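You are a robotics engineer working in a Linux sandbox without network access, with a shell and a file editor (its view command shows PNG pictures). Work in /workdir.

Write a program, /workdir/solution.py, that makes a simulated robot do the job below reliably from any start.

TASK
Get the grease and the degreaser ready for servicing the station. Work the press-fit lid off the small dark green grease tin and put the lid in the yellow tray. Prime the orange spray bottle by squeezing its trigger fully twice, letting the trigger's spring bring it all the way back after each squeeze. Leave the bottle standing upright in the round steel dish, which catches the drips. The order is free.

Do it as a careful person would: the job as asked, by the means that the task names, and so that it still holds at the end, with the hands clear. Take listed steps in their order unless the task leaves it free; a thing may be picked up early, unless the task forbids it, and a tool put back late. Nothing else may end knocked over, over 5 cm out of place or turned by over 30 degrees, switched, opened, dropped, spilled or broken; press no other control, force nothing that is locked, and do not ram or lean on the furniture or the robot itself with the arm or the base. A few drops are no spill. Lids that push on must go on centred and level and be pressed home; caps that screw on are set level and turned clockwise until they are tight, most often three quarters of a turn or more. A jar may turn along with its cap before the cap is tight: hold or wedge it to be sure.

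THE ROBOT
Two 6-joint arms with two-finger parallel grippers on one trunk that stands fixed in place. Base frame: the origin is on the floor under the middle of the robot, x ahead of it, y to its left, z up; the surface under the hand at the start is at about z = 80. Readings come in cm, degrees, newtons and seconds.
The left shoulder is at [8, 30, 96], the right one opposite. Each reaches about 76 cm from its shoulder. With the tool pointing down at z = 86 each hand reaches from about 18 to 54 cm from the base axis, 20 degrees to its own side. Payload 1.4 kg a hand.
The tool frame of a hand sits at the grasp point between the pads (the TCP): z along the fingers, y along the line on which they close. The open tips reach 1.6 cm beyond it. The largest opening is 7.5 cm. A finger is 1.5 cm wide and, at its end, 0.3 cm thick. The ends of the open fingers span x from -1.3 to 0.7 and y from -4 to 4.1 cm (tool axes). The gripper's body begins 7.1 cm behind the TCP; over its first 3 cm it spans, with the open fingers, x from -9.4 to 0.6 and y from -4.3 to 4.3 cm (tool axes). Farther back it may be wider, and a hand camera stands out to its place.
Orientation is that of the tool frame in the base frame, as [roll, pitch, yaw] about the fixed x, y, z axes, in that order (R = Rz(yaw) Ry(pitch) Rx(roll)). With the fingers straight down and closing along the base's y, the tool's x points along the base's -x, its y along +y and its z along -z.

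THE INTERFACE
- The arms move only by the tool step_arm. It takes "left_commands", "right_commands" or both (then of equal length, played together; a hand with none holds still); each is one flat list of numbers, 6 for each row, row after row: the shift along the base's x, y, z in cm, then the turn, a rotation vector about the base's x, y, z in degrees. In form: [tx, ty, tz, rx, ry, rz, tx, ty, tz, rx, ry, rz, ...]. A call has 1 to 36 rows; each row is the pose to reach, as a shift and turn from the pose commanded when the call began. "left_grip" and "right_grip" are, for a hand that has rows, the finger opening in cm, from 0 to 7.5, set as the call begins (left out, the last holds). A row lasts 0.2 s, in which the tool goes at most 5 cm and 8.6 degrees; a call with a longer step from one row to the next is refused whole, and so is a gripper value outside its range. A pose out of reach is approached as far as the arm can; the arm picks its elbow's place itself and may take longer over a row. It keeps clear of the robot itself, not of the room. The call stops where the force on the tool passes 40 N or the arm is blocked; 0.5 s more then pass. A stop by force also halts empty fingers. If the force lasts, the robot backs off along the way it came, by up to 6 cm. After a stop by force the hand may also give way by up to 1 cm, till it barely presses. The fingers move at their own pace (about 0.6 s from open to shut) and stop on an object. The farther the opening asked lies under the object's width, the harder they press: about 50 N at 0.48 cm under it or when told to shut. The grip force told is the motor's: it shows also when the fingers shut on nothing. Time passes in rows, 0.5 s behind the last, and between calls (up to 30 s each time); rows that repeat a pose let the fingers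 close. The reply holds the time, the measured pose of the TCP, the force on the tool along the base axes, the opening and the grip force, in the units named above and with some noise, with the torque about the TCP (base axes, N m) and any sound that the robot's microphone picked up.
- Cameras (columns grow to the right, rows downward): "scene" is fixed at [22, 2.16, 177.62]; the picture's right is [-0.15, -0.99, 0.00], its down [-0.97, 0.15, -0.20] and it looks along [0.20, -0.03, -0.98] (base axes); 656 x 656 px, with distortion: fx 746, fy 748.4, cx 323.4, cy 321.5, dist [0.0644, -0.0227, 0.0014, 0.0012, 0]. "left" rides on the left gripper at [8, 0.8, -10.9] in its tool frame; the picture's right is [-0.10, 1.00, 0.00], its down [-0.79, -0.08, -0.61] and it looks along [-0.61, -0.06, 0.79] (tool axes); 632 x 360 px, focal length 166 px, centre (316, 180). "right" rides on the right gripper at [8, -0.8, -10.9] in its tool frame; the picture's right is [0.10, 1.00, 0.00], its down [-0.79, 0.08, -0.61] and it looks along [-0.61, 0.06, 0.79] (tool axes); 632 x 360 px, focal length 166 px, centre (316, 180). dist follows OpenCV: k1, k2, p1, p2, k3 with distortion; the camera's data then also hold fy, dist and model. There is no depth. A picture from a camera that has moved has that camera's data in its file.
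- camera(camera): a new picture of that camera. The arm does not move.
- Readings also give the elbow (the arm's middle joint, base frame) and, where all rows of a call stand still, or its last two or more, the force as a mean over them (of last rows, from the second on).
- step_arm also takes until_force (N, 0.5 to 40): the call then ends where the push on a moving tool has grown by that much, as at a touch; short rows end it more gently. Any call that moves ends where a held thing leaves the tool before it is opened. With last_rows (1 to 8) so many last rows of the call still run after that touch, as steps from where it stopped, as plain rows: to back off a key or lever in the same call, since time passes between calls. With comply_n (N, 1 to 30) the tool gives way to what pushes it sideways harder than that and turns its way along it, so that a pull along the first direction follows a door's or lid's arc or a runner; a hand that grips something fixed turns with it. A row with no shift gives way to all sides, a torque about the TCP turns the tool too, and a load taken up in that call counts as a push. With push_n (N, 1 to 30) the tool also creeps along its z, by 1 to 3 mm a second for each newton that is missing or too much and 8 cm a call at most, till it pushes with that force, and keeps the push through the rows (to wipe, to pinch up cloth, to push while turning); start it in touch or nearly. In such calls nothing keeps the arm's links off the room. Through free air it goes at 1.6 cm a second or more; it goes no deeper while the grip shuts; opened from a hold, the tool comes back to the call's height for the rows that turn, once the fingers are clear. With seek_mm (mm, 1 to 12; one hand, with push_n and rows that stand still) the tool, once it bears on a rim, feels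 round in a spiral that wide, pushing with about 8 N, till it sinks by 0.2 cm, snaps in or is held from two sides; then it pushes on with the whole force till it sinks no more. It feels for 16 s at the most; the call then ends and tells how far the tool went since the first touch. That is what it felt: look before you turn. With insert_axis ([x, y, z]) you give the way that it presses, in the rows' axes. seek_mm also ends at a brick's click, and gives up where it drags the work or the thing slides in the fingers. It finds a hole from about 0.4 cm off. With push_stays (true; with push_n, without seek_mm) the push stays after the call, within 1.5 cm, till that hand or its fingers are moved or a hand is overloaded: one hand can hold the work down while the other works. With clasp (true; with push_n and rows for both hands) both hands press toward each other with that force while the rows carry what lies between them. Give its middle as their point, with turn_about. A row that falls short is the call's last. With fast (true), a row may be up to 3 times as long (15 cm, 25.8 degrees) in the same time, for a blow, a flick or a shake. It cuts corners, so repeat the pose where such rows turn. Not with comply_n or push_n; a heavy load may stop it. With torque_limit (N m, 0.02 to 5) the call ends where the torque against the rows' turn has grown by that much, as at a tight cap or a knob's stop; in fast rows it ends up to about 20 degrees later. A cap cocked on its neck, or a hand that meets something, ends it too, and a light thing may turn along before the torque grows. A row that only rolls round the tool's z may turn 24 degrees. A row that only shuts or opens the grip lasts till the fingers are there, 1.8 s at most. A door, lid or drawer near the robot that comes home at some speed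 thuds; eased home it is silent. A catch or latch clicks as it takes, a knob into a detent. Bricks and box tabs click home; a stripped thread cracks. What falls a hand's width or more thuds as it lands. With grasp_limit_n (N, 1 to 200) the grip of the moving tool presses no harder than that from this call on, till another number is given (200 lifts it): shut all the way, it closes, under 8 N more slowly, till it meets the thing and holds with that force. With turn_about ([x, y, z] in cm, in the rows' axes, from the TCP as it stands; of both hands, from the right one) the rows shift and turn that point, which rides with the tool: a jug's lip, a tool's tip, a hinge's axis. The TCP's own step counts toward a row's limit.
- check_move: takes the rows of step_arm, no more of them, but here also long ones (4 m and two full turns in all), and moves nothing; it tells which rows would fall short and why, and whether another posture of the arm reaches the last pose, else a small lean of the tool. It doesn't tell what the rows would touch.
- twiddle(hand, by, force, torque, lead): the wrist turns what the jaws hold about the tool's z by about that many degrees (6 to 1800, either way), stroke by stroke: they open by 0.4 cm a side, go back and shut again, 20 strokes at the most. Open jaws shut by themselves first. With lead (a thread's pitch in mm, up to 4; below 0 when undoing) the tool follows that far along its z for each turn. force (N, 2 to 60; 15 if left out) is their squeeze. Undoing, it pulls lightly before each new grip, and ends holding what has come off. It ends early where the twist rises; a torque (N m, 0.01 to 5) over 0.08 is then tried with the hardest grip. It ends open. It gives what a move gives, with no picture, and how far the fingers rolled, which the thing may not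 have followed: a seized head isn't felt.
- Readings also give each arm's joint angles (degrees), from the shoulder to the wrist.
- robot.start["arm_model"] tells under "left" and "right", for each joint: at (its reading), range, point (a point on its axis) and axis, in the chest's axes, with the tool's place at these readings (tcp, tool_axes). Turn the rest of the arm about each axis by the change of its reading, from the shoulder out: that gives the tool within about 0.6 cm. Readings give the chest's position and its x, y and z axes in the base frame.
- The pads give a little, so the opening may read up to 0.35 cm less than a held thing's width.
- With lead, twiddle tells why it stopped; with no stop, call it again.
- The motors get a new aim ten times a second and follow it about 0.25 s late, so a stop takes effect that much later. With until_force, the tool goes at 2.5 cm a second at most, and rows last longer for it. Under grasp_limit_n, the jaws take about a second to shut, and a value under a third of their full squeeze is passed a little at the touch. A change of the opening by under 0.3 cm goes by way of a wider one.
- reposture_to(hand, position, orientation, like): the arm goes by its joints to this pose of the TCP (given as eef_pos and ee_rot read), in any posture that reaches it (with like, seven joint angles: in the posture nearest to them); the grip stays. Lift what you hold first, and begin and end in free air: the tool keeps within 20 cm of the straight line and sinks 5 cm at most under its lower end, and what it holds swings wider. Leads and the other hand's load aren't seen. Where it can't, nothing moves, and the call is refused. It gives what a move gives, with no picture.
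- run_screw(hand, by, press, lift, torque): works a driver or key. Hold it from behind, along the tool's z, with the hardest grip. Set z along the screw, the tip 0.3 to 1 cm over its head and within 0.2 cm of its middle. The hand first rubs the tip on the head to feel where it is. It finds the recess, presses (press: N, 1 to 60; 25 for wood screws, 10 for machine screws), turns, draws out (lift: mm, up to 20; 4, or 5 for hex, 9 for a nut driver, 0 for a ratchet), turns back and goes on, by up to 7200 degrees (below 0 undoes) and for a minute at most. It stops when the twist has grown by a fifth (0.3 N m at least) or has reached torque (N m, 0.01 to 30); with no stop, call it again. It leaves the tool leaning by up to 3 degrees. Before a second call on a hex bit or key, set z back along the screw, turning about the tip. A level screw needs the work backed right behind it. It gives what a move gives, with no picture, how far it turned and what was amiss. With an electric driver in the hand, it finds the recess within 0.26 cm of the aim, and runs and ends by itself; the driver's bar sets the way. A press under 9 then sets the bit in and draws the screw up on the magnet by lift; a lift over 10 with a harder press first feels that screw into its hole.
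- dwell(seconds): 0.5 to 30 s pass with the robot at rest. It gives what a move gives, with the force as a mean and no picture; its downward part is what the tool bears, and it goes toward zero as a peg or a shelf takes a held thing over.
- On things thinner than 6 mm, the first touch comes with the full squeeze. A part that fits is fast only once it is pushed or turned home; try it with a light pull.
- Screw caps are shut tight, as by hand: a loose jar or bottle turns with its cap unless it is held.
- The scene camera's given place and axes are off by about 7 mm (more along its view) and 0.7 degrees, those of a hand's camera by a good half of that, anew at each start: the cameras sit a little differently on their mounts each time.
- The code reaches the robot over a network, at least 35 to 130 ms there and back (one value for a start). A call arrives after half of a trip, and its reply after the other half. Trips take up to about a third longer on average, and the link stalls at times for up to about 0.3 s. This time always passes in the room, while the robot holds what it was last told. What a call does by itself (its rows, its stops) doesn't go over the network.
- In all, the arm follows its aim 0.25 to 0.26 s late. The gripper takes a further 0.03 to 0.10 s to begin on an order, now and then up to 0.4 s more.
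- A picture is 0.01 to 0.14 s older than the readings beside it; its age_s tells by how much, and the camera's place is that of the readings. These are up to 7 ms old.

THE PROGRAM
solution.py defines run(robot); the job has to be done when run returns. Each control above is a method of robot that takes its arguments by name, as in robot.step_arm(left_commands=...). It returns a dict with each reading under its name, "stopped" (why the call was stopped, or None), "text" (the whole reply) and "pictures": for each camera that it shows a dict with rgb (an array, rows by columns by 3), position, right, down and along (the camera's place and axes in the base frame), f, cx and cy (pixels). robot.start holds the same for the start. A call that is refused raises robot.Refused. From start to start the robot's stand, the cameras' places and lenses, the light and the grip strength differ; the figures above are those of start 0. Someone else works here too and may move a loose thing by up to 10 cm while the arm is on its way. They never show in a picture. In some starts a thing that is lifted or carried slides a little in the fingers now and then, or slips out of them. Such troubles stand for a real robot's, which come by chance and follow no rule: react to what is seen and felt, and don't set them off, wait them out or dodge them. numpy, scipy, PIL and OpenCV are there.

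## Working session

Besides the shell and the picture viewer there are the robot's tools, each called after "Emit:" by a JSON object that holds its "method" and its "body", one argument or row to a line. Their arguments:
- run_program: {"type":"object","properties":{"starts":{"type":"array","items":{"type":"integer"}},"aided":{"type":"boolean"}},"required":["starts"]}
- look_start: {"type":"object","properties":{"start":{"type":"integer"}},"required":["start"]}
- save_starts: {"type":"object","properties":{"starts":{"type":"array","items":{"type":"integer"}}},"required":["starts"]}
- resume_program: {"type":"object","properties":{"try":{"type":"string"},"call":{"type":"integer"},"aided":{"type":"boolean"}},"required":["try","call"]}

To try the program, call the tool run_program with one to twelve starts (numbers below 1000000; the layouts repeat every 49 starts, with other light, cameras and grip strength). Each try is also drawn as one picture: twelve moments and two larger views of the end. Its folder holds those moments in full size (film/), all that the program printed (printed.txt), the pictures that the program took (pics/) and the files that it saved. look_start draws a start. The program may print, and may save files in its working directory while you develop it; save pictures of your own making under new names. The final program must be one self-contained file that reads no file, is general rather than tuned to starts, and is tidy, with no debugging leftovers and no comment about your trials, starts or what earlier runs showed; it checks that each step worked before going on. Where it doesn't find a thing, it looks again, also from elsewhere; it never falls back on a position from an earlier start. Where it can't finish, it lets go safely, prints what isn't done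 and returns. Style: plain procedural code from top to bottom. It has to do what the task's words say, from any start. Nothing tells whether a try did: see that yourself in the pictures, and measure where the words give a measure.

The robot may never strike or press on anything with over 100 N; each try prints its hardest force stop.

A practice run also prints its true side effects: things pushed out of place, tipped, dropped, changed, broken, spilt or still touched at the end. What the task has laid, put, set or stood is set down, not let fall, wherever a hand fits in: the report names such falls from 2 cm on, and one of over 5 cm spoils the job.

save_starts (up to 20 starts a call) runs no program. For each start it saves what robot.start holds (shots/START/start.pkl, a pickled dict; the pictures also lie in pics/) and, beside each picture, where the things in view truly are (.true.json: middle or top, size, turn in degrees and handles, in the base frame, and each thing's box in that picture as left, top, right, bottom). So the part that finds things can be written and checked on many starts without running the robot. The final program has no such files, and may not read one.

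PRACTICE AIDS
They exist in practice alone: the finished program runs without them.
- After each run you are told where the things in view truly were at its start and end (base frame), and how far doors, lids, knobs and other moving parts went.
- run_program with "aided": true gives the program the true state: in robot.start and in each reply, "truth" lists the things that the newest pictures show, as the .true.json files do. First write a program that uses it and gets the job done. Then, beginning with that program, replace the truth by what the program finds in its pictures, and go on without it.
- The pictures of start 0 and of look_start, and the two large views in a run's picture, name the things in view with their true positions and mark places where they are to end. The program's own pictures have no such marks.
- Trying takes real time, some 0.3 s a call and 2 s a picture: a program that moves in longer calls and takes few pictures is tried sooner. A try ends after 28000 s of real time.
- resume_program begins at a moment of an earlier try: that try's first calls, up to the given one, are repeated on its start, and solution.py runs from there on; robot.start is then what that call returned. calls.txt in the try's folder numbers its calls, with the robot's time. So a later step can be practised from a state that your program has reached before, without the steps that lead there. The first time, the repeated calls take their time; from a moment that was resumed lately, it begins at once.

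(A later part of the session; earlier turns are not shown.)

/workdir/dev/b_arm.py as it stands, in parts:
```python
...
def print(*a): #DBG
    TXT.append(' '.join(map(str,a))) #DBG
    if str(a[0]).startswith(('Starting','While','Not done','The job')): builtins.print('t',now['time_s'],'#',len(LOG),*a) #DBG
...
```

```bash
cd /workdir; ls runs | tail -30; cat dev/short.sh; cat dev/mk.py; cat dev/x_lift.py; ls runs/025*; cat runs/025*/dbg.txt | cut -c1-220 | head -80
```

```text
017_start4
018_start10
018_start11
018_start2
018_start4
018_start5
018_start7
018_start8
018_start9
019_start11
020_start11
020_start12
020_start13
020_start14
020_start16
020_start17
020_start3
020_start9
021_start13
022_start13
023_start13
024_start11
024_start15
024_start18
024_start19
024_start20
024_start22
024_start4
024_start9
025_start11
# short.sh run : compact view of dbg.txt
sed -E 's/ \[\[[^]]*\], -0.0\]$//; s/stopped in row.*the commanded pose.*/STOP/; s/ q \[/ q[/; s/  +/ /g' /workdir/runs/$1*/dbg.txt | grep -v "^mv" | cut -c1-${2:-190}
# usage: mk.py run logindex body.py  -> solution.py for resume_program, with that run's camera mounts and the fit of that picture
import sys; from ut import *
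L=load(sys.argv[1]); ms={}
for n,c,r,_ in L:
    if n!='scene' and n not in ms:
        p,R=pose(r,n); ms[n]=dict({k:c[k] for k in('f','cx','cy')},position=(R.T@(c['position']-p)).tolist(),**{a:(R.T@c[a]).tolist() for a in('right','down','along')})
_,place,rot=L[int(sys.argv[2])][1].get('fit',(0,np.zeros(3),np.eye(3)))
src=''.join(open(f).read() for f in('a_vision.py','b_arm.py','c_main.py'))
src+=f'''
def run(robot):
    now.update(robot.start)
    for h in ('left','right'): aims[h]=pose(h)
    for h,m in {ms}.items(): mounts[h]={{k:np.array(v) if type(v) is list else v for k,v in m.items()}}
    try: body(robot,np.array({place.tolist()}),np.array({rot.tolist()}))
    except Trouble as why: print('TROUBLE',why)
    finally: pickle.dump(LOG,open('log.pkl','wb'))
'''+open(sys.argv[3]).read()
open('../solution.py','w').write(src)
import glob
calls=[l.split() for l in open(glob.glob(f'/workdir/runs/{sys.argv[1]}*/calls.txt')[0])]
print('call',[c[0] for c in calls if c[-1]=='camera'][int(sys.argv[2])+(2 if calls[0][-1]=='camera' else 0)])
def body(robot,place,rot):
    L=pickle.load(open('/workdir/dev/tmp.pkl','rb')) if 0 else None
    p0,r0=np.array(P0),np.array(R0)
    note_hold('right','bottle',place,rot)
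    try:
        for height in (1.5, 3):
            move(robot, "right", *pose_for("right", p0 + height * UP, r0), pace=1)
        carry(robot, "right", p0 + CARRY_HEIGHT * UP, r0, within=0.5, pace=1)
        carry(robot, "right", p0 + CARRY_HEIGHT * UP+[3,-17,0], r0, within=0.5)
        move(robot, "right", *pose_for("right", p0 + 3.9 * UP+[3,-17,0], r0), pace=0.8)
        carry(robot, "right", p0 + 2.4 * UP+[3,-17,0], r0, within=0.3, pace=0.5)
    finally:
        for t in TXT: builtins.print(t[:200])
P0=[49.68474402848738, -4.050263917665509, 81.36033551679888]
R0=[[-0.2437205695809051, -0.9691613749841161, 0.036421328944114324], [0.9690830491880417, -0.24484598411029715, -0.030471098461773895], [0.03844902781041573, 0.027868859035783605, 0.998871863131842]]
calls.txt
film
film.png
log.pkl
pics
printed.txt
solution.pycat: 'runs/025*/dbg.txt': No such file or directory
```

```bash
cd /workdir; grep -l "blocked" runs/*/dbg.txt; grep -h "blocked" runs/*/dbg.txt | cut -c1-420 | head -20
```

```text
runs/018_start5/dbg.txt
runs/018_start9/dbg.txt
runs/020_start3/dbg.txt
runs/024_start11/dbg.txt
runs/024_start18/dbg.txt
note       l t 317.3 p [54.87, 22.2, 86.91] F [0.3, -0.6, 2.5] w 4.38 37.2 q [9, 32, 92, 21, 90, 0] stopped in row 5 (left hand): the arm was blocked; the commanded pose is now the measured one ['stops so far: 1', 'stopped in row 5 (left hand): the arm was blocked; the commanded pose is now the measured one']
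While letting go: the left arm was stopped: stopped in row 5 (left hand): the arm was blocked; the commanded pose is now the measured one
note       l t 330.9 p [58.6, 21.84, 86.92] F [-1.4, 0.3, 2.3] w 4.38 37.6 q [9, 41, 78, 27, 89, 0] stopped in row 4 (left hand): the arm was blocked; the commanded pose is now the measured one ['stops so far: 2', 'stopped in row 4 (left hand): the arm was blocked; the commanded pose is now the measured one']
While letting go: the left arm was stopped: stopped in row 4 (left hand): the arm was blocked; the commanded pose is now the measured one
note       l t 342.8 p [62.22, 21.06, 86.96] F [-3.2, 0.4, 2.9] w 4.38 36.8 q [9, 51, 59, 37, 91, 1] stopped in row 6 (left hand): the arm was blocked; the commanded pose is now the measured one ['stops so far: 3', 'stopped in row 6 (left hand): the arm was blocked; the commanded pose is now the measured one']
While letting go: the left arm was stopped: stopped in row 6 (left hand): the arm was blocked; the commanded pose is now the measured one
note       l t 376.4 p [66.54, 20.6, 84.21] F [-1.2, 0.5, 0.4] w 4.4 38.9 q [9, 60, 52, 30, 90, -2] stopped in row 5 (left hand): the arm was blocked; the commanded pose is now the measured one ['stops so far: 4', 'stopped in row 5 (left hand): the arm was blocked; the commanded pose is now the measured one']
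While letting go: the left arm was stopped: stopped in row 5 (left hand): the arm was blocked; the commanded pose is now the measured one
note       l t 174.1 p [30.87, 33.97, 97.16] F [-3.5, 0.5, -3.8] w 7.51 0.0 q [-10, -17, 121, 52, 86, -9] stopped in row 11 (left hand): the arm was blocked; the commanded pose is now the measured one ['stops so far: 1', 'stopped in row 11 (left hand): the arm was blocked; the commanded pose is now the measured one']
While letting go: the left arm was stopped: stopped in row 11 (left hand): the arm was blocked; the commanded pose is now the measured one
note       l t 239.1 p [31.39, 33.88, 99.95] F [-2.8, -1.0, -4.2] w 4.72 0.1 q [-10, -19, 118, 54, 86, -9] stopped in row 10 (left hand): the arm was blocked; the commanded pose is now the measured one ['stops so far: 2', 'stopped in row 10 (left hand): the arm was blocked; the commanded pose is now the measured one']
While letting go: the left arm was stopped: stopped in row 10 (left hand): the arm was blocked; the commanded pose is now the measured one
note       r t 61.5 p [55.43, -20.85, 98.38] F [-0.2, -0.2, -0.5] w 3.25 39.9 q [12, 14, 134, -55, 95, -2] stopped in row 5 (right hand): the arm was blocked; the commanded pose is now the measured one ['stops so far: 1', 'stopped in row 5 (right hand): the arm was blocked; the commanded pose is now the measured one']
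Starting a step anew: the right arm was stopped: stopped in row 5 (right hand): the arm was blocked; the commanded pose is now the measured one
           l t 61.5 p [31.2, 34.1, 98.99] F [-0.4, -1.0, -0.4] w 7.48 0.0 q [-10, -17, 118, 55, 86, -9] stopped in row 5 (right hand): the arm was blocked; the commanded pose is now the measured one ['stops so far: 1', 'stopped in row 5 (right hand): the arm was blocked; the commanded pose is now the measured one']
           r t 61.5 p [55.43, -20.85, 98.38] F [-0.2, -0.2, -0.5] w 3.25 39.9 q [12, 14, 134, -55, 95, -2] stopped in row 5 (right hand): the arm was blocked; the commanded pose is now the measured one ['stops so far: 1', 'stopped in row 5 (right hand): the arm was blocked; the commanded pose is now the measured one']
note       r t 39.8 p [48.88, -5.02, 99.24] F [-0.6, -0.4, -2.1] w 3.26 32.8 q [40, 13, 128, -44, 122, 2] stopped in row 1 (right hand): the arm was blocked; the commanded pose is now the measured one ['stops so far: 1', 'stopped in row 1 (right hand): the arm was blocked; the commanded pose is now the measured one']
Starting a step anew: stopped in row 1 (right hand): the arm was blocked; the commanded pose is now the measured one
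           l t 39.8 p [31.24, 34.02, 99.12] F [0.2, -0.1, -0.2] w 7.48 0.0 q [-10, -17, 117, 55, 86, -9] stopped in row 1 (right hand): the arm was blocked; the commanded pose is now the measured one ['stops so far: 1', 'stopped in row 1 (right hand): the arm was blocked; the commanded pose is now the measured one']
           r t 39.8 p [48.88, -5.02, 99.24] F [-0.6, -0.4, -2.1] w 3.26 32.8 q [40, 13, 128, -44, 122, 2] stopped in row 1 (right hand): the arm was blocked; the commanded pose is now the measured one ['stops so far: 1', 'stopped in row 1 (right hand): the arm was blocked; the commanded pose is now the measured one']
```

```bash
cd /workdir; cat runs/025*/printed.txt | cut -c1-220 | head -60; sh dev/short.sh 024_start18 260 | head -60
```

```text
mv r 33.3 n 2 by [-0.36  0.17  1.53] [ 0.5 -0.6  1.8] lag [-0.   0.1  1.4  1.  -1.3  0.4] p [49.42 -4.76 96.74] q [40.5, 21.6, 131.9, -63.0, 123.2, 2.2] w 3.26
mv r 34.7 n 3 by [-0.    0.13  2.9 ] [ 1.  -1.3  0.4] lag [ 0.5  0.4  4.1  4.1 -5.   0.1] p [48.93 -4.87 96.93] q [40.6, 18.6, 131.7, -56.6, 122.6, 2.2] w 3.26
mv r 36.6 n 7 by [0.49 0.24 6.21] [ 3.1 -3.7 -0.3] lag [ 0.3  0.2  5.9  6.3 -7.7 -0.4] p [ 49.59  -4.43 101.38] q [40.4, 13.4, 126.9, -48.0, 122.3, 2.2] w 3.26
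mv r 37.6 n 2 by [-0.17 -0.2   1.76] [ 2.2 -2.7 -0.4] lag [ 0.2  0.1  6.2  7.1 -8.5 -0.2] p [ 49.56  -4.52 102.79] q [40.5, 12.4, 126.8, -49.3, 122.9, 2.1] w 3.26
see#0 t 37.6 r bottle [49.92 -4.07 87.51] [ 1.89 -1.23] 101 | 0.76 d 0.3 tip [-0.05 -0.72 15.32] w 3.26 [[50.3, -3.8, 97.1], -87.0, 2] [[50.4, -0.7, 103.8], -0.0]
mv r 41.5 n 12 by [  2.82 -17.15   0.35] [0.6 0.1 2.8] lag [ 0.2  0.   5.3  2.  -9.4  0.6] p [ 52.39 -21.63 104.04] q [9.7, 0.1, 137.1, -47.0, 90.7, 8.2] w 3.22
mv r 42.7 n 2 by [-0.01 -0.04 -0.9 ] [-5.4 -1.2  1.4] lag [ 0.4 -0.1  4.8  0.9 -9.2  0.1] p [ 52.17 -21.51 103.61] q [9.2, 0.7, 138.3, -49.3, 87.5, 4.1] w 3.22
mv r 43.4 n 1 by [ 0.21 -0.16 -0.47] [-1.4  0.  -1.3] lag [ 0.4 -0.1  4.7  1.1 -9.1 -0.3] p [ 52.31 -21.77 103.25] q [9.3, 1.3, 138.4, -49.9, 88.5, 2.4] w 3.22
see#1 t 43.4 r bottle [ 51.97 -21.29  87.92] [ 4.52 -1.12] 101 | 0.66 d 0.7 tip [-0.01 -0.7  15.44] w 3.22 [[52.8, -20.9, 97.6], -87.0, 6] [[53.4, -17.9, 104.4], -0.0]
mv r 45.8 n 1 by [ 0.07  0.03 -0.07] [ 0.8 -2.5  3.1] lag [ 0.2 -0.1  4.9  1.1 -9.7  0.1] p [ 52.6  -21.66 102.96] q [7.8, 3.7, 139.3, -55.2, 84.3, 3.4] w 3.22
see#2 t 45.8 r bottle [ 52.62 -20.83  87.64] [ 3.21 -2.27] 100 | 0.67 d 0.1 tip [ 0.04 -0.68 15.45] w 3.22 [[53.2, -20.5, 97.2], -84.0, 5] [[53.4, -17.7, 104.1], -0.0]
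mv r 48.1 n 3 by [-0.22 -0.14 -2.38] [-0.3 -1.3  4. ] lag [ 0.2 -0.1  4.9  1.  -9.8  0.5] p [ 52.4  -21.84 100.63] q [5.5, 8.7, 142.3, -64.4, 78.3, 4.0] w 3.22
mv r 49.4 n 4 by [-0.02  0.04 -1.55] [-0.7 -0.2  0.4] lag [ 0.2 -0.   4.8  0.5 -9.9  0.3] p [ 52.39 -21.87  99.18] q [5.1, 12.0, 143.4, -69.0, 77.3, 4.0] w 3.22
see#3 t 49.4 r bottle [ 52.83 -20.98  83.87] [ 1.49 -2.26] 109 | 0.70 d 0.2 tip [-0.01 -0.71 15.43] w 3.22 [[53.1, -20.6, 93.6], -80.0, 4] [[52.9, -17.9, 100.5], -0.0]
calib left [-0.24 -0.02 0.28] 0.98
calib right [-0.05 -0.57 -0.67] 0.99
find#0 dish 0.81 [ 49.75 -21.5 80. ] 0.0 [[48.0, -21.0, 82.1], -90.0, 0]
find#1 bottle 0.43 [48.62 21.64 80. ] 268 0.97 [46.57 -5.42 80. ] 90 [[45.2, -4.2, 91.2], -90.0, 0]
find#2 bottle 0.43 [48.76 21.64 80. ] 266 0.97 [46.68 -5.42 80. ] 90 [[45.2, -4.2, 91.2], -90.0, 0]
see#3 t 12.0 r bottle [44.08 -2.41 82.39] [-1.83 -7.3 ] 99 | 0.83 d 4.6 tip [-0.36 6.98 13.51] w 4.2 [[45.2, -4.2, 91.2], -90.0, 0]
see#4 t 17.9 r bottle [44.29 -2.62 82.6 ] [-1.87 -6.5 ] 95 | 0.82 d 0.4 tip [-0.22 3.19 15.09] w 4.2 [[45.2, -4.2, 91.2], -90.0, 0]
see#5 t 22.8 r bottle [44.05 -2.54 82.42] [-0.88 -6.19] 99 | 0.77 d 0.3 tip [ 0.04 1.35 15.39] w 4.2 [[45.2, -4.2, 91.2], -90.0, 0]
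see#6 t 27.6 r bottle [44.21 -2.82 82.4 ] [-0.93 -6.01] 99 | 0.71 d 0.3 tip [ 0.2 0.17 15.22] w 4.2 [[45.2, -4.2, 91.2], -90.0, 0]
see#7 t 30.9 r bottle [44.28 -2.85 82.29] [-0.28 -5.99] 95 | 0.68 d 0.1 tip [ 0.17 -0.71 15.62] w 4.2 [[45.5, -4.1, 91.3], -90.0, 1]
grip r t 34.4 p [43.41, -4.47, 97.8] F [-2.4, -1.4, 0.9] w 3.26 32.8 q[49, 16, 142, -71, 134, 4] 
see#8 t 34.4 r bottle [44.28 -2.8 82.32] [-0.24 -5.85] 95 | 0.71 d 0.4 tip [ 0. -0.79 15.62] w 3.26 [[45.5, -4.1, 91.3], -89.0, 1]
see#9 t 41.5 r bottle [44.3 -2.57 88.52] [-1.06 -5.47] 102 | 0.74 d 0.2 tip [-0.03 -0.7 15.56] w 3.26 [[45.2, -3.9, 96.9], -85.0, 1]
watch 0.81 0.81 [ 50. -21.5 80. ] [[48.0, -21.0, 82.1], -90.0, 0]
see#11 t 47.0 r bottle [ 47.57 -17.97 89.37] [ 1.48 -10.29] 99 | 0.76 d 0.1 tip [-0.04 -0.64 15.58] w 3.26 [[48.6, -19.7, 97.6], -91.0, 9]
watch 0.33 0.33 [ 49.5 -21.25 80. ] [[48.0, -21.0, 82.1], -90.0, 0]
note r t 50.9 p [45.8, -21.18, 99.94] F [0.3, 0.2, -2.6] w 3.26 32.6 q[16, -11, 150, -43, 101, 8] STOP
Starting a step anew: STOP
 l t 50.9 p [31.17, 34.12, 99.12] F [-0.1, -0.8, -1.0] w 7.5 0.0 q[-10, -17, 118, 55, 86, -10] STOP
 r t 50.9 p [45.8, -21.18, 99.94] F [0.3, 0.2, -2.6] w 3.26 32.6 q[16, -11, 150, -43, 101, 8] STOP
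('degreaser bottle', [[46.5, -20.6, 93.0], -89.0, 12]) ('grease tin', [[48.2, 9.0, 82.5], -90.0, 0]) ('grease tin lid', [[48.2, 9.0, 84.8], -90.0, 0])
note r t 52.8 p [47.17, -20.89, 99.68] F [-0.1, 0.2, -0.8] w 3.26 32.8 q[16, 1, 154, -68, 102, 6] STOP
While letting go: STOP
see#14 t 53.6 r bottle [ 48.11 -19.08 84.25] [-1.65 -6.29] 91 | 0.72 d 0.2 tip [ 0.04 -0.79 15.63] w 3.26 [[48.8, -20.2, 92.8], -90.0, 3]
see#15 t 60.5 r bottle [ 46.66 -19.48 84.42] [ 3.7 -5.07] 101 | 0.77 d 1.2 tip [ 0.01 -0.87 15.67] w 3.26 [[48.3, -20.3, 92.9], -82.0, 8]
note r t 63.7 p [47.12, -20.84, 99.71] F [0.1, -0.1, 0.1] w 3.26 33.1 q[13, 3, 156, -74, 93, 6] STOP
While letting go: STOP
see#16 t 64.6 r bottle [ 47.4 -19.32 84.31] [ 1.22 -5.25] 103 | 0.71 d 0.4 tip [-0.05 -0.8 15.65] w 3.26 [[48.7, -20.1, 92.9], -84.0, 5]
see#17 t 71.2 r bottle [ 48.27 -19.23 84.47] [-2.22 -6.14] 97 | 0.71 d 0.5 tip [-0.03 -0.84 15.67] w 3.26 [[49.0, -20.2, 92.8], -90.0, 4]
see#18 t 77.5 r bottle [ 48.08 -19.43 84.1 ] [-2.41 -3.1 ] 97 | 0.66 d 0.5 tip [-0.33 -1.12 15.61] w 4.13 [[48.8, -19.7, 92.7], -86.0, 1]
see#19 t 80.3 r bottle [ 47.92 -19.38 84.08] [-1.64 -2.59] 101 | 0.65 d 0.2 tip [-0.4 -1.04 15.6 ] w 4.13 [[48.7, -19.7, 92.7], -86.0, 1]
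see#20 t 83.1 r bottle [ 47.92 -19.33 84.05] [-2.16 -2.53] 101 | 0.68 d 0.1 tip [-0.38 -1.14 15.64] w 4.13 [[48.7, -19.7, 92.6], -86.0, 0]
see#21 t 85.2 r bottle [ 47.91 -19.31 83.93] [-2.64 -3.04] 101 | 0.67 d 0.1 tip [ 0.13 -1.34 15.67] w 4.13 [[48.6, -19.7, 92.6], -86.0, 0]
note r t 91.8 p [41.95, -20.26, 98.52] F [2.9, -0.7, -1.1] w 4.13 0.1 q[22, 1, 168, -87, 106, 5] ['right hand out of reach, approached as far as the arm can: row 1 (row 1: joint 4 at its end (1 is at the shoulder); short by 1.0 cm and 1.0 degrees)', 'stops so 
note r t 96.3 p [39.9, -20.67, 98.62] F [3.4, 0.6, -2.4] w 5.33 0.0 q[23, -4, 172, -87, 107, 5] ['right hand out of reach, approached as far as the arm can: row 1 (row 1: joint 4 at its end (1 is at the shoulder); short by 1.0 cm and 1.0 degrees)', 'stops so f
note r t 97.1 p [38.79, -20.66, 98.46] F [2.7, 0.0, 1.1] w 5.33 0.1 q[24, -5, 174, -88, 109, 5] ['right hand out of reach, approached as far as the arm can: row 1 (row 1: joint 3, 4 at its end (1 is at the shoulder); short by 0.9 cm and 0.0 degrees)', 'stops s
note r t 98.1 p [38.48, -20.64, 98.5] F [5.6, 0.6, -5.1] w 5.33 0.0 q[25, -6, 175, -88, 109, 5] ['right hand out of reach, approached as far as the arm can: row 1 (row 1: joint 3, 4 at its end (1 is at the shoulder); short by 1.6 cm and 0.0 degrees)', 'stops s
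note r t 98.9 p [38.48, -20.63, 98.53] F [2.2, -0.9, -1.7] w 5.33 0.2 q[25, -6, 175, -88, 109, 5] ['right hand out of reach, approached as far as the arm can: row 1 (row 1: joint 3, 4 at its end (1 is at the shoulder); short by 3.3 cm and 0.0 degrees)', 'stops
find#22 dish 0.62 [ 49.5 -21.75 80. ] 0.0 [[48.0, -21.0, 82.1], -90.0, 0]
find#23 bottle 0.43 [48.82 21.59 80. ] 266 0.93 [ 50.21 -20.85 81.4 ] 96 [[48.6, -19.7, 92.6], -86.0, 0]
find#24 dish 0.61 [ 49.5 -21.75 80. ] 0.0 [[48.0, -21.0, 82.1], -90.0, 0]
find#25 bottle 0.42 [48.79 21.48 80. ] 266 0.93 [ 50.21 -20.85 81.4 ] 96 [[48.6, -19.7, 92.6], -86.0, 0]
find#26 bottle 0.40 [48.9 21.53 80. ] 261 0.92 [ 50.06 -20.83 81.4 ] 96 [[48.6, -19.7, 92.6], -86.0, 0]
see#27 t 108.5 r bottle [ 48.37 -18.97 84.9 ] [-3.68 -4.21] 102 | 0.77 d 4.3 tip [ 0.9 7.96 12.37] w 7.51 [[48.6, -19.7, 92.6], -86.0, 0]
see#28 t 116.5 r bottle [ 48.24 -19.2 84.33] [-3.3 -3.43] 99 | 0.78 d 0.6 tip [ 1.49 2.97 15.85] w 7.51 [[48.6, -19.7, 92.6], -86.0, 0]
see#29 t 118.5 r bottle [ 48.02 -19.12 84.13] [-2.35 -3.16] 103 | 0.75 d 0.3 tip [ 1.58 1.58 15.36] w 7.51 [[48.6, -19.7, 92.6], -86.0, 0]
see#30 t 120.6 r bottle [ 47.95 -19.2 84. ] [-2.04 -3.03] 103 | 0.69 d 0.2 tip [ 1.57 0.23 15.4 ] w 7.51 [[48.6, -19.7, 92.6], -86.0, 0]
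see#31 t 124.7 r bottle [ 47.93 -19.39 83.91] [-1.54 -2.87] 104 | 0.66 d 0.2 tip [ 1.69 -0.81 15.1 ] w 7.51 [[48.6, -19.7, 92.6], -86.0, 0]
note r t 130.0 p [46.51, -19.08, 98.91] F [0.1, 0.6, 0.3] w 4.84 25.9 q[19, 3, 156, -72, 100, 2] ['heard: click', 'stops so far: 3']
squeeze r t 130.0 p [46.51, -19.08, 98.91] F [0.1, 0.6, 0.3] w 4.84 25.9 q[19, 3, 156, -72, 100, 2] ['heard: click', 'stops so far: 3']
see#32 t 130.0 r bottle [ 48.25 -18.75 84.06] [-2.71 -3.57] 96 | 0.76 d 0.4 tip [ 0.8 -0.63 14.91] w 4.84 [[48.7, -19.2, 92.7], -88.0, 0] [[48.7, -16.9, 99.4], 20.0]
see#33 t 136.6 r bottle [ 47.98 -19.05 83.93] [-1.94 -3.11] 101 | 0.65 d 0.2 tip [ 1.67 -0.77 14.97] w 7.52 [[48.7, -19.5, 92.6], -87.0, 0]
note r t 141.5 p [46.52, -18.91, 98.88] F [0.9, 1.0, 0.3] w 4.84 26.0 q[19, 3, 156, -72, 100, 2] ['heard: click', 'stops so far: 3']
squeeze r t 141.5 p [46.52, -18.91, 98.88] F [0.9, 1.0, 0.3] w 4.84 26.0 q[19, 3, 156, -72, 100, 2] ['heard: click', 'stops so far: 3']
see#34 t 141.5 r bottle [ 48.22 -18.58 84.06] [-2.71 -3.65] 95 | 0.77 d 0.6 tip [ 0.82 -0.65 14.87] w 4.84 [[48.7, -19.0, 92.7], -89.0, 0] [[48.7, -16.8, 99.4], 20.0]
see#35 t 149.0 r bottle [ 47.85 -18.77 83.93] [-1.58 -3.07] 103 | 0.67 d 0.3 tip [ 1.65 -0.81 15.21] w 7.47 [[48.6, -19.3, 92.6], -86.0, 0]
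note r t 156.1 p [36.76, -19.66, 98.73] F [3.7, -0.7, 0.4] w 7.47 0.0 q[28, -22, 175, -67, 109, 2] ['right hand out of reach, approached as far as the arm can: row 4 (row 4: joint 3 at its end (1 is at the shoulder); short by 0.4 cm and 0.0 degrees)', 'stops s
note r t 156.9 p [36.56, -19.76, 99.08] F [2.6, 1.2, -2.5] w 7.47 0.1 q[28, -24, 175, -65, 109, 2] ['right hand out of reach, approached as far as the arm can: row 1 (row 1: joint 3 at its end (1 is at the shoulder); short by 2.1 cm and 0.0 degrees)', 'stops s
find#36 open tin 0.36 [50.67 25.48 80. ] 0 0.32 [ 52.97 -27.58 80. ] 0 [[48.2, 9.0, 82.5], -90.0, 0]
find#37 tray 0.99 [47.52 22.49 80. ] 0 [[46.0, 23.0, 80.6], -90.0, 0]
```

```bash
cd /workdir; sed -n 28,75p runs/024_start18/calls.txt | cut -c1-200; sh dev/short.sh 024_start18 400 | grep -n "note" | head -3; grep "^note" runs/024_start18/dbg.txt | head -3 | cut -c1-200; grep -c "^mv" runs/024_start18/dbg.txt
```

```text
28 34.6 s camera
29 37.1 s step_arm
30 38.3 s step_arm
31 40.4 s step_arm
32 41.5 s step_arm
33 41.6 s camera
34 43.6 s camera
35 47.0 s step_arm
36 47.2 s camera
37 48.9 s camera
38 50.9 s step_arm
39 51.0 s camera
40 52.8 s step_arm
41 53.6 s step_arm
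42 53.8 s camera
43 56.5 s step_arm
44 57.7 s step_arm
45 58.8 s step_arm
46 59.6 s step_arm
47 60.5 s step_arm
48 60.6 s camera
49 63.7 s step_arm
50 64.6 s step_arm
51 64.7 s camera
52 67.3 s step_arm
53 68.4 s step_arm
54 69.4 s step_arm
55 70.3 s step_arm
56 71.2 s step_arm
57 71.3 s camera
58 74.9 s step_arm
59 76.5 s step_arm
60 77.5 s step_arm
61 77.7 s camera
62 80.3 s step_arm
63 80.4 s camera
64 83.1 s step_arm
65 83.2 s camera
66 85.2 s step_arm
67 85.4 s camera
68 87.4 s step_arm
69 88.2 s step_arm
70 89.2 s step_arm
71 90.1 s step_arm
72 90.9 s step_arm
73 91.8 s step_arm
74 92.8 s step_arm
75 93.7 s step_arm
17:note r t 50.9 p [45.8, -21.18, 99.94] F [0.3, 0.2, -2.6] w 3.26 32.6 q[16, -11, 150, -43, 101, 8] STOP
22:note r t 52.8 p [47.17, -20.89, 99.68] F [-0.1, 0.2, -0.8] w 3.26 32.8 q[16, 1, 154, -68, 102, 6] STOP
26:note r t 63.7 p [47.12, -20.84, 99.71] F [0.1, -0.1, 0.1] w 3.26 33.1 q[13, 3, 156, -74, 93, 6] STOP
note       r t 50.9 p [45.8, -21.18, 99.94] F [0.3, 0.2, -2.6] w 3.26 32.6 q [16, -11, 150, -43, 101, 8] stopped in row 2 (right hand): the arm was blocked; the commanded pose is now the measured one 
note       r t 52.8 p [47.17, -20.89, 99.68] F [-0.1, 0.2, -0.8] w 3.26 32.8 q [16, 1, 154, -68, 102, 6] stopped in row 3 (right hand): the arm was blocked; the commanded pose is now the measured one 
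note       r t 63.7 p [47.12, -20.84, 99.71] F [0.1, -0.1, 0.1] w 3.26 33.1 q [13, 3, 156, -74, 93, 6] stopped in row 4 (right hand): the arm was blocked; the commanded pose is now the measured one ['
0
```

```bash
cd /workdir; cat > solution.py <<'E'
import numpy as np
np.set_printoptions(precision=2,suppress=True,linewidth=200)
def run(robot):
    def go(tag,by,spin,n,rest=0,**o):
        rows=np.minimum(np.arange(1,n+rest+1)/n,1)[:,None]*np.r_[by,spin]
        r=robot.step_arm(right_commands=rows.ravel().tolist(),**o)
        print(tag,r['time_s'],r['right_eef_pos'],r['right_ee_rot'],np.array(r['right_joint angles']),r['right_force'],r['stopped'])
        return r['stopped']
    print(robot.start['time_s'],robot.start['right_eef_pos'],robot.start['right_joint angles'])
    for tag,by,spin,n,rest,o in [
        ('still1',[0,0,0],[0,0,0],1,0,{}),
        ('still6',[0,0,0],[0,0,0],6,0,{}),
        ('small1',[0.3,0,0],[0,0,0],1,0,{}),
        ('small1',[-0.3,0,0],[0,0,0],1,0,{}),
        ('smally',[0,0.3,0],[0,0,0],1,0,{}),
        ('smallz',[0,0,-0.3],[0,0,0],1,0,{}),
        ('smallz',[0,0,0.3],[0,0,0],1,0,{}),
        ('slowx',[1,0,0],[0,0,0],5,0,{}),
        ('slowx',[-1,0,0],[0,0,0],5,0,{}),
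        ('slowz',[0,0,-1],[0,0,0],5,0,{}),
        ('slowz',[0,0,1],[0,0,0],5,0,{}),
        ('pitch',[0,0,0],[0,-3,0],1,0,{}),
        ('pitch',[0,0,0],[0,-3,0],3,0,{}),
        ]:
        if go(tag,by,spin,n,rest,**o): break
E
```

```text
(no output)
```

Emit:
{"method": "resume_program", "body": {
  "try": "024_start18",
  "call": 36
}}

```text
start 18: the program ran to its end; ended at 53 s after 5 calls; force stops 0; side effects: cleaner is still touched; picture: runs/026_start18/film.png
truly, at the start (base frame, cm): grease tin middle [48.2, 9.0, 82.5], turned -90.0 degrees; degreaser bottle trigger middle [45.2, -1.1, 98.0], turned to -0.0 degrees (shut 0.0, open 20.0); degreaser bottle middle [45.2, -4.2, 91.2], turned -90.0 degrees; parts dish top [48.0, -21.0, 81.4], turned -90.0 degrees; reject tray middle [46.0, 23.0, 80.6], turned -90.0 degrees; steel parts dish middle [48.0, -21.0, 82.1], turned -90.0 degrees; grease tin lid middle [48.2, 9.0, 84.8], turned -90.0 degrees; spare end cap middle [66.5, 28.7, 80.7], turned -90.0 degrees; wide-bore cylinder body middle [66.6, 35.5, 81.5], turned 82.0 degrees; spare end cap middle [66.5, 23.7, 80.7], turned -90.0 degrees; wide-bore cylinder body middle [66.4, 40.4, 81.5], turned -136.0 degrees; wide-bore cylinder body middle [66.5, 45.7, 81.5], turned 46.0 degrees; upper coils middle [71.5, 29.9, 81.7], slid to 0.0 (shut 0.0, open 0.8); upper coils middle [71.5, 27.5, 81.7], slid to 0.0 (shut 0.0, open 0.8); coil spring middle [71.5, 29.9, 80.9], turned 153.0 degrees; coil spring middle [71.5, 27.5, 80.9], turned -12.0 degrees
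truly, at the end (base frame, cm): grease tin middle [48.2, 9.0, 82.5], turned -90.0 degrees; degreaser bottle trigger middle [48.2, -17.8, 100.1], turned to -0.0 degrees (shut 0.0, open 20.0); degreaser bottle middle [46.7, -20.4, 93.3], turned -91.0 degrees; steel parts dish middle [48.0, -21.0, 82.1], turned -90.0 degrees; reject tray middle [46.0, 23.0, 80.6], turned -90.0 degrees; grease tin lid middle [48.2, 9.0, 84.8], turned -90.0 degrees; red disc part middle [81.0, -20.5, 83.9], turned -90.0 degrees; wide-bore cylinder body middle [66.6, 35.5, 81.5], turned 82.0 degrees; wide-bore cylinder body middle [66.4, 40.4, 81.5], turned -136.0 degrees; spare end cap middle [66.5, 28.7, 80.7], turned -90.0 degrees; spring feeder slide middle [82.0, -37.4, 82.6], slid to 0.0 (shut 0.0, open 6.6); spare end cap middle [66.5, 23.7, 80.7], turned -90.0 degrees; wide-bore cylinder body middle [66.5, 45.7, 81.5], turned 46.0 degrees; wide-bore cylinder body middle [66.5, 50.3, 81.5], turned -99.0 degrees; narrow-bore cylinder body middle [71.6, 35.3, 81.5], turned -42.0 degrees; upper coils middle [71.5, 29.9, 81.7], slid to 0.0 (shut 0.0, open 0.8)
truly, parts that move: degreaser bottle trigger turns from 0 (shut) to 20 (open) degrees: -0 at the start, -0 to -0 on the way, -0 at the end; upper coils slides from 0 (shut) to 8 (open) mm: 0 at the start, 0 to 0 on the way, 0 at the end; spring feeder slide slides from 0 (shut) to 66 (open) mm: 0 at the start, 0 to 0 on the way, 0 at the end
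46.7 [46.99, -20.85, 104.66] [16.0, -11.7, 0.0, 147.8, -47.6, 101.7, 11.0]
still1 47.6 [46.98, -20.85, 104.66] [82.6, 78.6, 87.1] [ 16.  -11.7   0.  147.8 -47.6 101.7  11. ] [4.8, 1.8, -6.3] None
still6 49.4 [46.98, -20.86, 104.65] [82.7, 78.6, 87.2] [ 16.  -11.7   0.  147.8 -47.6 101.7  11. ] [3.8, 1.7, -5.2] None
small1 50.3 [47.01, -20.93, 104.61] [82.8, 78.5, 87.4] [ 15.8 -11.6   0.  147.8 -47.7 101.3  11.1] [1.2, 1.5, -5.7] None
small1 51.1 [46.88, -20.92, 104.7] [82.4, 78.5, 87.1] [ 15.8 -12.    0.  148.  -47.5 101.4  11.1] [7.1, 1.9, -7.0] None
smally 52.5 [45.98, -21.05, 100.18] [128.8, 78.1, 132.7] [ 16.1 -10.9   0.  149.2 -40.7 101.6  10.9] [-0.4, -0.4, -1.9] stopped in row 1 (right hand): the arm was blocked; the commanded pose is now the measured one
```

```bash
cd /workdir; cat > solution.py <<'E'
import numpy as np
from scipy.spatial.transform import Rotation as Ro
np.set_printoptions(precision=2,suppress=True,linewidth=200)
def run(robot):
    st={'r':robot.start}
    P=lambda r:(np.array(r['right_eef_pos']),Ro.from_euler('xyz',r['right_ee_rot'],degrees=True))
    def go(tag,by,spin,n,rest=0,**o):
        rows=np.minimum(np.arange(1,n+rest+1)/n,1)[:,None]*np.r_[by,spin]
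        p0,R0=P(st['r']); t0=st['r']['time_s']; q0=np.array(st['r']['right_joint angles'])
        r=robot.step_arm(right_commands=rows.ravel().tolist(),**o); st['r']=r
        p,R=P(r)
        print(tag,by,spin,n,rest,o or '','dt %.1f'%(r['time_s']-t0),'dp',p-p0,'dR',(R*R0.inv()).as_rotvec(degrees=True).round(1),'z %.1f'%p[2],(r['stopped'] or '')[:17])
        return r['stopped']
    p0,R0=P(robot.start)
    def recover():
        for k in range(3):
            p,R=P(st['r'])
            by=p0-p; sp=(R0*R.inv()).as_rotvec(degrees=True)
            if np.linalg.norm(by)<1.2: break
            go('   rec',by.round(1),sp.round(1),int(max(np.ceil(np.linalg.norm(by)/3),np.ceil(np.linalg.norm(sp)/7))))
    Z=[0,0,0]
    for by,spin,n,rest,o in [
        ([0,0.3,0],Z,1,0,{}),
        ([0,-0.3,0],Z,1,0,{}),
        ([0,0.3,0],Z,1,0,{}),
        ([0,-0.3,0],Z,1,0,{}),
        ([0,1,0],Z,1,0,{}),
        ([0,-1,0],Z,1,0,{}),
        ([0,1,0],Z,4,0,{}),
        ([0,-1,0],Z,8,0,{}),
        ([0,0,-0.3],Z,1,0,{}),
        ([0,0,0.3],Z,1,0,{}),
        ([0,0,-0.3],Z,1,0,{}),
        ([0,0,1],Z,1,0,{}),
        ([0,0,-1],Z,1,0,{}),
        ([0,0,1],Z,4,0,{}),
        ([0,0,-1],Z,4,0,{}),
        ([0,0,2],Z,4,0,{}),
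        ([0,0,-2],Z,4,0,{}),
        ([0,0.1,0],Z,1,0,{}),
        ([0,-0.1,0],Z,1,0,{}),
        ([0,0.1,0],Z,1,0,{}),
        ([0,-0.1,0],Z,1,0,{}),
        ]:
        if go('t',by,spin,n,rest,**o): recover()
E
```

```text
(no output)
```

Emit:
{"method": "resume_program", "body": {
  "try": "024_start18",
  "call": 36
}}

```text
start 18: the program ran to its end; ended at 76 s after 26 calls; force stops 0; side effects: cleaner is still touched; picture: runs/027_start18/film.png
truly, at the start (base frame, cm): grease tin middle [48.2, 9.0, 82.5], turned -90.0 degrees; degreaser bottle trigger middle [45.2, -1.1, 98.0], turned to -0.0 degrees (shut 0.0, open 20.0); degreaser bottle middle [45.2, -4.2, 91.2], turned -90.0 degrees; parts dish top [48.0, -21.0, 81.4], turned -90.0 degrees; reject tray middle [46.0, 23.0, 80.6], turned -90.0 degrees; steel parts dish middle [48.0, -21.0, 82.1], turned -90.0 degrees; grease tin lid middle [48.2, 9.0, 84.8], turned -90.0 degrees; spare end cap middle [66.5, 28.7, 80.7], turned -90.0 degrees; wide-bore cylinder body middle [66.6, 35.5, 81.5], turned 82.0 degrees; spare end cap middle [66.5, 23.7, 80.7], turned -90.0 degrees; wide-bore cylinder body middle [66.4, 40.4, 81.5], turned -136.0 degrees; wide-bore cylinder body middle [66.5, 45.7, 81.5], turned 46.0 degrees; upper coils middle [71.5, 29.9, 81.7], slid to 0.0 (shut 0.0, open 0.8); upper coils middle [71.5, 27.5, 81.7], slid to 0.0 (shut 0.0, open 0.8); coil spring middle [71.5, 29.9, 80.9], turned 153.0 degrees; coil spring middle [71.5, 27.5, 80.9], turned -12.0 degrees
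truly, at the end (base frame, cm): grease tin middle [48.2, 9.0, 82.5], turned -90.0 degrees; degreaser bottle trigger middle [49.2, -17.7, 99.6], turned to -0.0 degrees (shut 0.0, open 20.0); degreaser bottle middle [47.3, -20.2, 92.9], turned -94.0 degrees; parts dish top [48.0, -21.0, 81.4], turned -89.0 degrees; steel parts dish middle [48.0, -21.0, 82.1], turned -89.0 degrees; reject tray middle [46.0, 23.0, 80.6], turned -90.0 degrees; grease tin lid middle [48.2, 9.0, 84.8], turned -90.0 degrees; red disc part middle [81.0, -20.5, 83.9], turned -90.0 degrees; wide-bore cylinder body middle [66.6, 35.5, 81.5], turned 82.0 degrees; wide-bore cylinder body middle [66.4, 40.4, 81.5], turned -136.0 degrees; spare end cap middle [66.5, 28.7, 80.7], turned -90.0 degrees; spring feeder slide middle [82.0, -37.4, 82.6], slid to 0.0 (shut 0.0, open 6.6); spare end cap middle [66.5, 23.7, 80.7], turned -90.0 degrees; wide-bore cylinder body middle [66.5, 45.7, 81.5], turned 46.0 degrees; wide-bore cylinder body middle [66.5, 50.3, 81.5], turned -99.0 degrees; narrow-bore cylinder body middle [71.6, 35.3, 81.5], turned -42.0 degrees
truly, parts that move: degreaser bottle trigger turns from 0 (shut) to 20 (open) degrees: -0 at the start, -0 to -0 on the way, -0 at the end; upper coils slides from 0 (shut) to 8 (open) mm: 0 at the start, 0 to 0 on the way, 0 at the end; spring feeder slide slides from 0 (shut) to 66 (open) mm: 0 at the start, 0 to 0 on the way, 0 at the end
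t [0, 0.3, 0] [0, 0, 0] 1 0  dt 0.9 dp [-0.03  0.15 -0.04] dR [0.  0.1 0.1] z 104.6 
t [0, -0.3, 0] [0, 0, 0] 1 0  dt 0.8 dp [-0.01 -0.12  0.09] dR [-0.  -0.1 -0. ] z 104.7 
t [0, 0.3, 0] [0, 0, 0] 1 0  dt 1.4 dp [-0.91 -0.13 -4.3 ] dR [-2.7  8.4  0.2] z 100.4 stopped in row 1 
   rec [1.  0.1 4.2] [ 2.7 -8.4 -0.3] 2 0  dt 1.0 dp [1.15 0.21 2.93] dR [ 1.9 -6.4 -0.2] z 103.3 
   rec [-0.2 -0.1  1.3] [ 0.8 -2.  -0.1] 1 0  dt 0.9 dp [0.11 0.08 0.72] dR [ 0.4 -1.3  0.1] z 104.0 
t [0, -0.3, 0] [0, 0, 0] 1 0  dt 1.3 dp [-0.88 -0.45 -4.22] dR [-2.6  8.2 -0.1] z 99.8 stopped in row 1 
   rec [0.6 0.3 4.8] [ 3.  -8.9 -0.1] 2 0  dt 1.1 dp [0.97 0.4  3.15] dR [ 1.8 -6.5  0.1] z 103.0 
   rec [-0.4 -0.1  1.7] [ 1.2 -2.4 -0.1] 1 0  dt 1.4 dp [-0.9  -0.33 -3.15] dR [-1.7  6.6 -0.4] z 99.8 stopped in row 1 
   rec [0.5 0.2 4.8] [ 2.8 -9.1  0.2] 2 0  dt 1.5 dp [ 0.11  0.   -0.1 ] dR [-0.2 -0.3 -0. ] z 99.7 stopped in row 2 
t [0, 1, 0] [0, 0, 0] 1 0  dt 0.9 dp [-0.11  0.48 -0.02] dR [-0.6 -0.2 -0.7] z 99.7 
t [0, -1, 0] [0, 0, 0] 1 0  dt 0.9 dp [ 0.15 -0.38  0.02] dR [0.2 0.  0.8] z 99.7 
t [0, 1, 0] [0, 0, 0] 4 0  dt 1.4 dp [-0.11  0.43 -0.03] dR [-0.3 -0.2 -0.7] z 99.7 
t [0, -1, 0] [0, 0, 0] 8 0  dt 2.3 dp [ 0.14 -0.37  0.04] dR [0.2 0.  0.6] z 99.7 
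t [0, 0, -0.3] [0, 0, 0] 1 0  dt 0.8 dp [-0.03 -0.01 -0.03] dR [ 0.1 -0.1  0.1] z 99.7 
t [0, 0, 0.3] [0, 0, 0] 1 0  dt 0.9 dp [0.01 0.01 0.05] dR [ 0. -0. -0.] z 99.8 
t [0, 0, -0.3] [0, 0, 0] 1 0  dt 0.8 dp [ 0.01 -0.04 -0.04] dR [ 0.  -0.   0.1] z 99.7 
t [0, 0, 1] [0, 0, 0] 1 0  dt 0.9 dp [ 0.01 -0.01  0.07] dR [-0.   0.4 -0.1] z 99.8 
t [0, 0, -1] [0, 0, 0] 1 0  dt 0.9 dp [-0.08 -0.01 -0.07] dR [ 0.1 -0.4  0.1] z 99.7 
t [0, 0, 1] [0, 0, 0] 4 0  dt 1.4 dp [0.02 0.01 0.1 ] dR [-0.   0.3  0. ] z 99.8 
t [0, 0, -1] [0, 0, 0] 4 0  dt 1.5 dp [-0.04 -0.03 -0.1 ] dR [ 0.1 -0.3 -0. ] z 99.7 
t [0, 0, 2] [0, 0, 0] 4 0  dt 1.4 dp [-0.09 -0.16  0.21] dR [-0.5  1.7 -0.2] z 99.9 
t [0, 0, -2] [0, 0, 0] 4 0  dt 1.5 dp [ 0.16  0.08 -0.2 ] dR [ 0.5 -1.8  0. ] z 99.7 
t [0, 0.1, 0] [0, 0, 0] 1 0  dt 0.8 dp [-0.01  0.03  0.01] dR [0. 0. 0.] z 99.7 
t [0, -0.1, 0] [0, 0, 0] 1 0  dt 1.0 dp [0.   0.01 0.  ] dR [ 0. -0. -0.] z 99.7 
t [0, 0.1, 0] [0, 0, 0] 1 0  dt 0.8 dp [0.   0.04 0.01] dR [0. 0. 0.] z 99.7 
t [0, -0.1, 0] [0, 0, 0] 1 0  dt 0.9 dp [0. 0. 0.] dR [0. 0. 0.] z 99.7
```

```bash
cd /workdir; python - <<'E'
s=open('solution.py').read()
a=s.index('    for by,spin,n,rest,o in [')
s=s[:a]+'''    for by,spin,n,rest,o in [
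        ([0,0.3,0],Z,1,1,{}),
        ([0,-0.3,0],Z,1,1,{}),
        ([0,0.3,0],Z,1,1,{}),
        ([0,-0.3,0],Z,1,1,{}),
        ([0,0.1,0],Z,1,1,{}),
        ([0,-0.1,0],Z,1,1,{}),
        ([0,0.1,0],Z,1,1,{}),
        ([0,-0.1,0],Z,1,1,{}),
        ([0,0,-0.3],Z,1,1,{}),
        ([0,0,0.3],Z,1,1,{}),
        ([0,0,-0.3],Z,1,1,{}),
        ([0,0,1],Z,1,1,{}),
        ([0,0,-1],Z,1,1,{}),
        ([0,0,1],Z,2,1,{}),
        ([0,0,-1],Z,2,1,{}),
        ([0,0,2],Z,3,1,{}),
        ([0,0,-2],Z,3,1,{}),
        ([0,0,2],Z,4,1,{}),
        ([0,0,-2],Z,4,1,{}),
        ([0,0,1],Z,4,1,{}),
        ([0,0,-1],Z,4,1,{}),
        ([0,1,0],Z,4,1,{}),
        ([0,-1,0],Z,8,1,{}),
        ]:
        if go('t',by,spin,n,rest,**o): break
'''
open('solution.py','w').write(s)
E
```

```text
(no output)
```

Emit:
{"method": "resume_program", "body": {
  "try": "024_start18",
  "call": 36
}}

```text
start 18: the program ran to its end; ended at 55 s after 7 calls; force stops 0; side effects: cleaner is still touched; picture: runs/028_start18/film.png
truly, at the start (base frame, cm): grease tin middle [48.2, 9.0, 82.5], turned -90.0 degrees; degreaser bottle trigger middle [45.2, -1.1, 98.0], turned to -0.0 degrees (shut 0.0, open 20.0); degreaser bottle middle [45.2, -4.2, 91.2], turned -90.0 degrees; parts dish top [48.0, -21.0, 81.4], turned -90.0 degrees; reject tray middle [46.0, 23.0, 80.6], turned -90.0 degrees; steel parts dish middle [48.0, -21.0, 82.1], turned -90.0 degrees; grease tin lid middle [48.2, 9.0, 84.8], turned -90.0 degrees; spare end cap middle [66.5, 28.7, 80.7], turned -90.0 degrees; wide-bore cylinder body middle [66.6, 35.5, 81.5], turned 82.0 degrees; spare end cap middle [66.5, 23.7, 80.7], turned -90.0 degrees; wide-bore cylinder body middle [66.4, 40.4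, 81.5], turned -136.0 degrees; wide-bore cylinder body middle [66.5, 45.7, 81.5], turned 46.0 degrees; upper coils middle [71.5, 29.9, 81.7], slid to 0.0 (shut 0.0, open 0.8); upper coils middle [71.5, 27.5, 81.7], slid to 0.0 (shut 0.0, open 0.8); coil spring middle [71.5, 29.9, 80.9], turned 153.0 degrees; coil spring middle [71.5, 27.5, 80.9], turned -12.0 degrees
truly, at the end (base frame, cm): grease tin middle [48.2, 9.0, 82.5], turned -90.0 degrees; degreaser bottle trigger middle [48.1, -17.8, 100.2], turned to -0.0 degrees (shut 0.0, open 20.0); degreaser bottle middle [46.6, -20.3, 93.3], turned -91.0 degrees; parts dish top [48.0, -21.0, 81.4], turned -90.0 degrees; steel parts dish middle [48.0, -21.0, 82.1], turned -90.0 degrees; reject tray middle [46.0, 23.0, 80.6], turned -90.0 degrees; grease tin lid middle [48.2, 9.0, 84.8], turned -90.0 degrees; red disc part middle [81.0, -20.5, 83.9], turned -90.0 degrees; wide-bore cylinder body middle [66.6, 35.5, 81.5], turned 82.0 degrees; wide-bore cylinder body middle [66.4, 40.4, 81.5], turned -136.0 degrees; spare end cap middle [66.5, 28.7, 80.7], turned -90.0 degrees; spring feeder slide middle [82.0, -37.4, 82.6], slid to 0.0 (shut 0.0, open 6.6); spare end cap middle [66.5, 23.7, 80.7], turned -90.0 degrees; wide-bore cylinder body middle [66.5, 45.7, 81.5], turned 46.0 degrees; wide-bore cylinder body middle [66.5, 50.3, 81.5], turned -99.0 degrees; narrow-bore cylinder body middle [71.6, 35.3, 81.5], turned -42.0 degrees
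truly, parts that move: degreaser bottle trigger turns from 0 (shut) to 20 (open) degrees: -0 at the start, -0 to -0 on the way, -0 at the end; upper coils slides from 0 (shut) to 8 (open) mm: 0 at the start, 0 to 0 on the way, 0 at the end; spring feeder slide slides from 0 (shut) to 66 (open) mm: 0 at the start, 0 to 0 on the way, 0 at the end
t [0, 0.3, 0] [0, 0, 0] 1 1  dt 1.1 dp [-0.04  0.18 -0.04] dR [0.  0.1 0.2] z 104.6 
t [0, -0.3, 0] [0, 0, 0] 1 1  dt 1.0 dp [ 0.   -0.16  0.12] dR [-0.  -0.1 -0.1] z 104.7 
t [0, 0.3, 0] [0, 0, 0] 1 1  dt 1.1 dp [-0.08  0.19 -0.01] dR [-0.   0.   0.2] z 104.7 
t [0, -0.3, 0] [0, 0, 0] 1 1  dt 1.0 dp [-0.05 -0.18  0.07] dR [ 0.1 -0.  -0.1] z 104.8 
t [0, 0.1, 0] [0, 0, 0] 1 1  dt 1.1 dp [-0.02  0.07 -0.03] dR [-0.   0.   0.1] z 104.8 
t [0, -0.1, 0] [0, 0, 0] 1 1  dt 1.0 dp [ 0.04 -0.13 -0.03] dR [ 0.   0.  -0.1] z 104.7 
t [0, 0.1, 0] [0, 0, 0] 1 1  dt 1.6 dp [-0.95 -0.2  -4.46] dR [-2.8  8.7  0.1] z 100.3 stopped in row 2
```

```bash
cd /workdir; python - <<'E'
s=open('solution.py').read()
a=s.index('    for by,spin,n,rest,o in [')
s=s[:a]+'''    for by,spin,n,rest,o in [
        ([0,0.1,0],Z,1,0,{}),
        (Z,Z,1,0,{}),
        ([0,-0.1,0],Z,1,0,{}),
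        (Z,Z,1,0,{}),
        ([0,0.1,0],Z,1,0,{}),
        (Z,Z,1,0,{}),
        ([0,-0.1,0],Z,1,0,{}),
        (Z,Z,1,0,{}),
        ([0,0.1,0],Z,1,0,{}),
        (Z,Z,1,0,{}),
        ([0,-0.1,0],Z,1,0,{}),
        (Z,Z,1,0,{}),
        ([0,0.1,0],Z,2,0,{}),
        (Z,Z,1,0,{}),
        ([0,-0.1,0],Z,2,0,{}),
        (Z,Z,1,0,{}),
        ([0,0.1,0],Z,1,3,{}),
        ([0,-0.1,0],Z,1,3,{}),
        ([0,0.1,0],Z,1,3,{}),
        ([0,-0.1,0],Z,1,3,{}),
        (Z,Z,1,0,{}),
        ([0,0.1,0],Z,3,0,{}),
        (Z,Z,1,0,{}),
        ([0,-0.1,0],Z,4,0,{}),
        (Z,Z,1,0,{}),
        ([0,0.1,0],Z,8,0,{}),
        ]:
        if go('t',by,spin,n,rest,**o): break
'''
open('solution.py','w').write(s)
E
```

```text
(no output)
```

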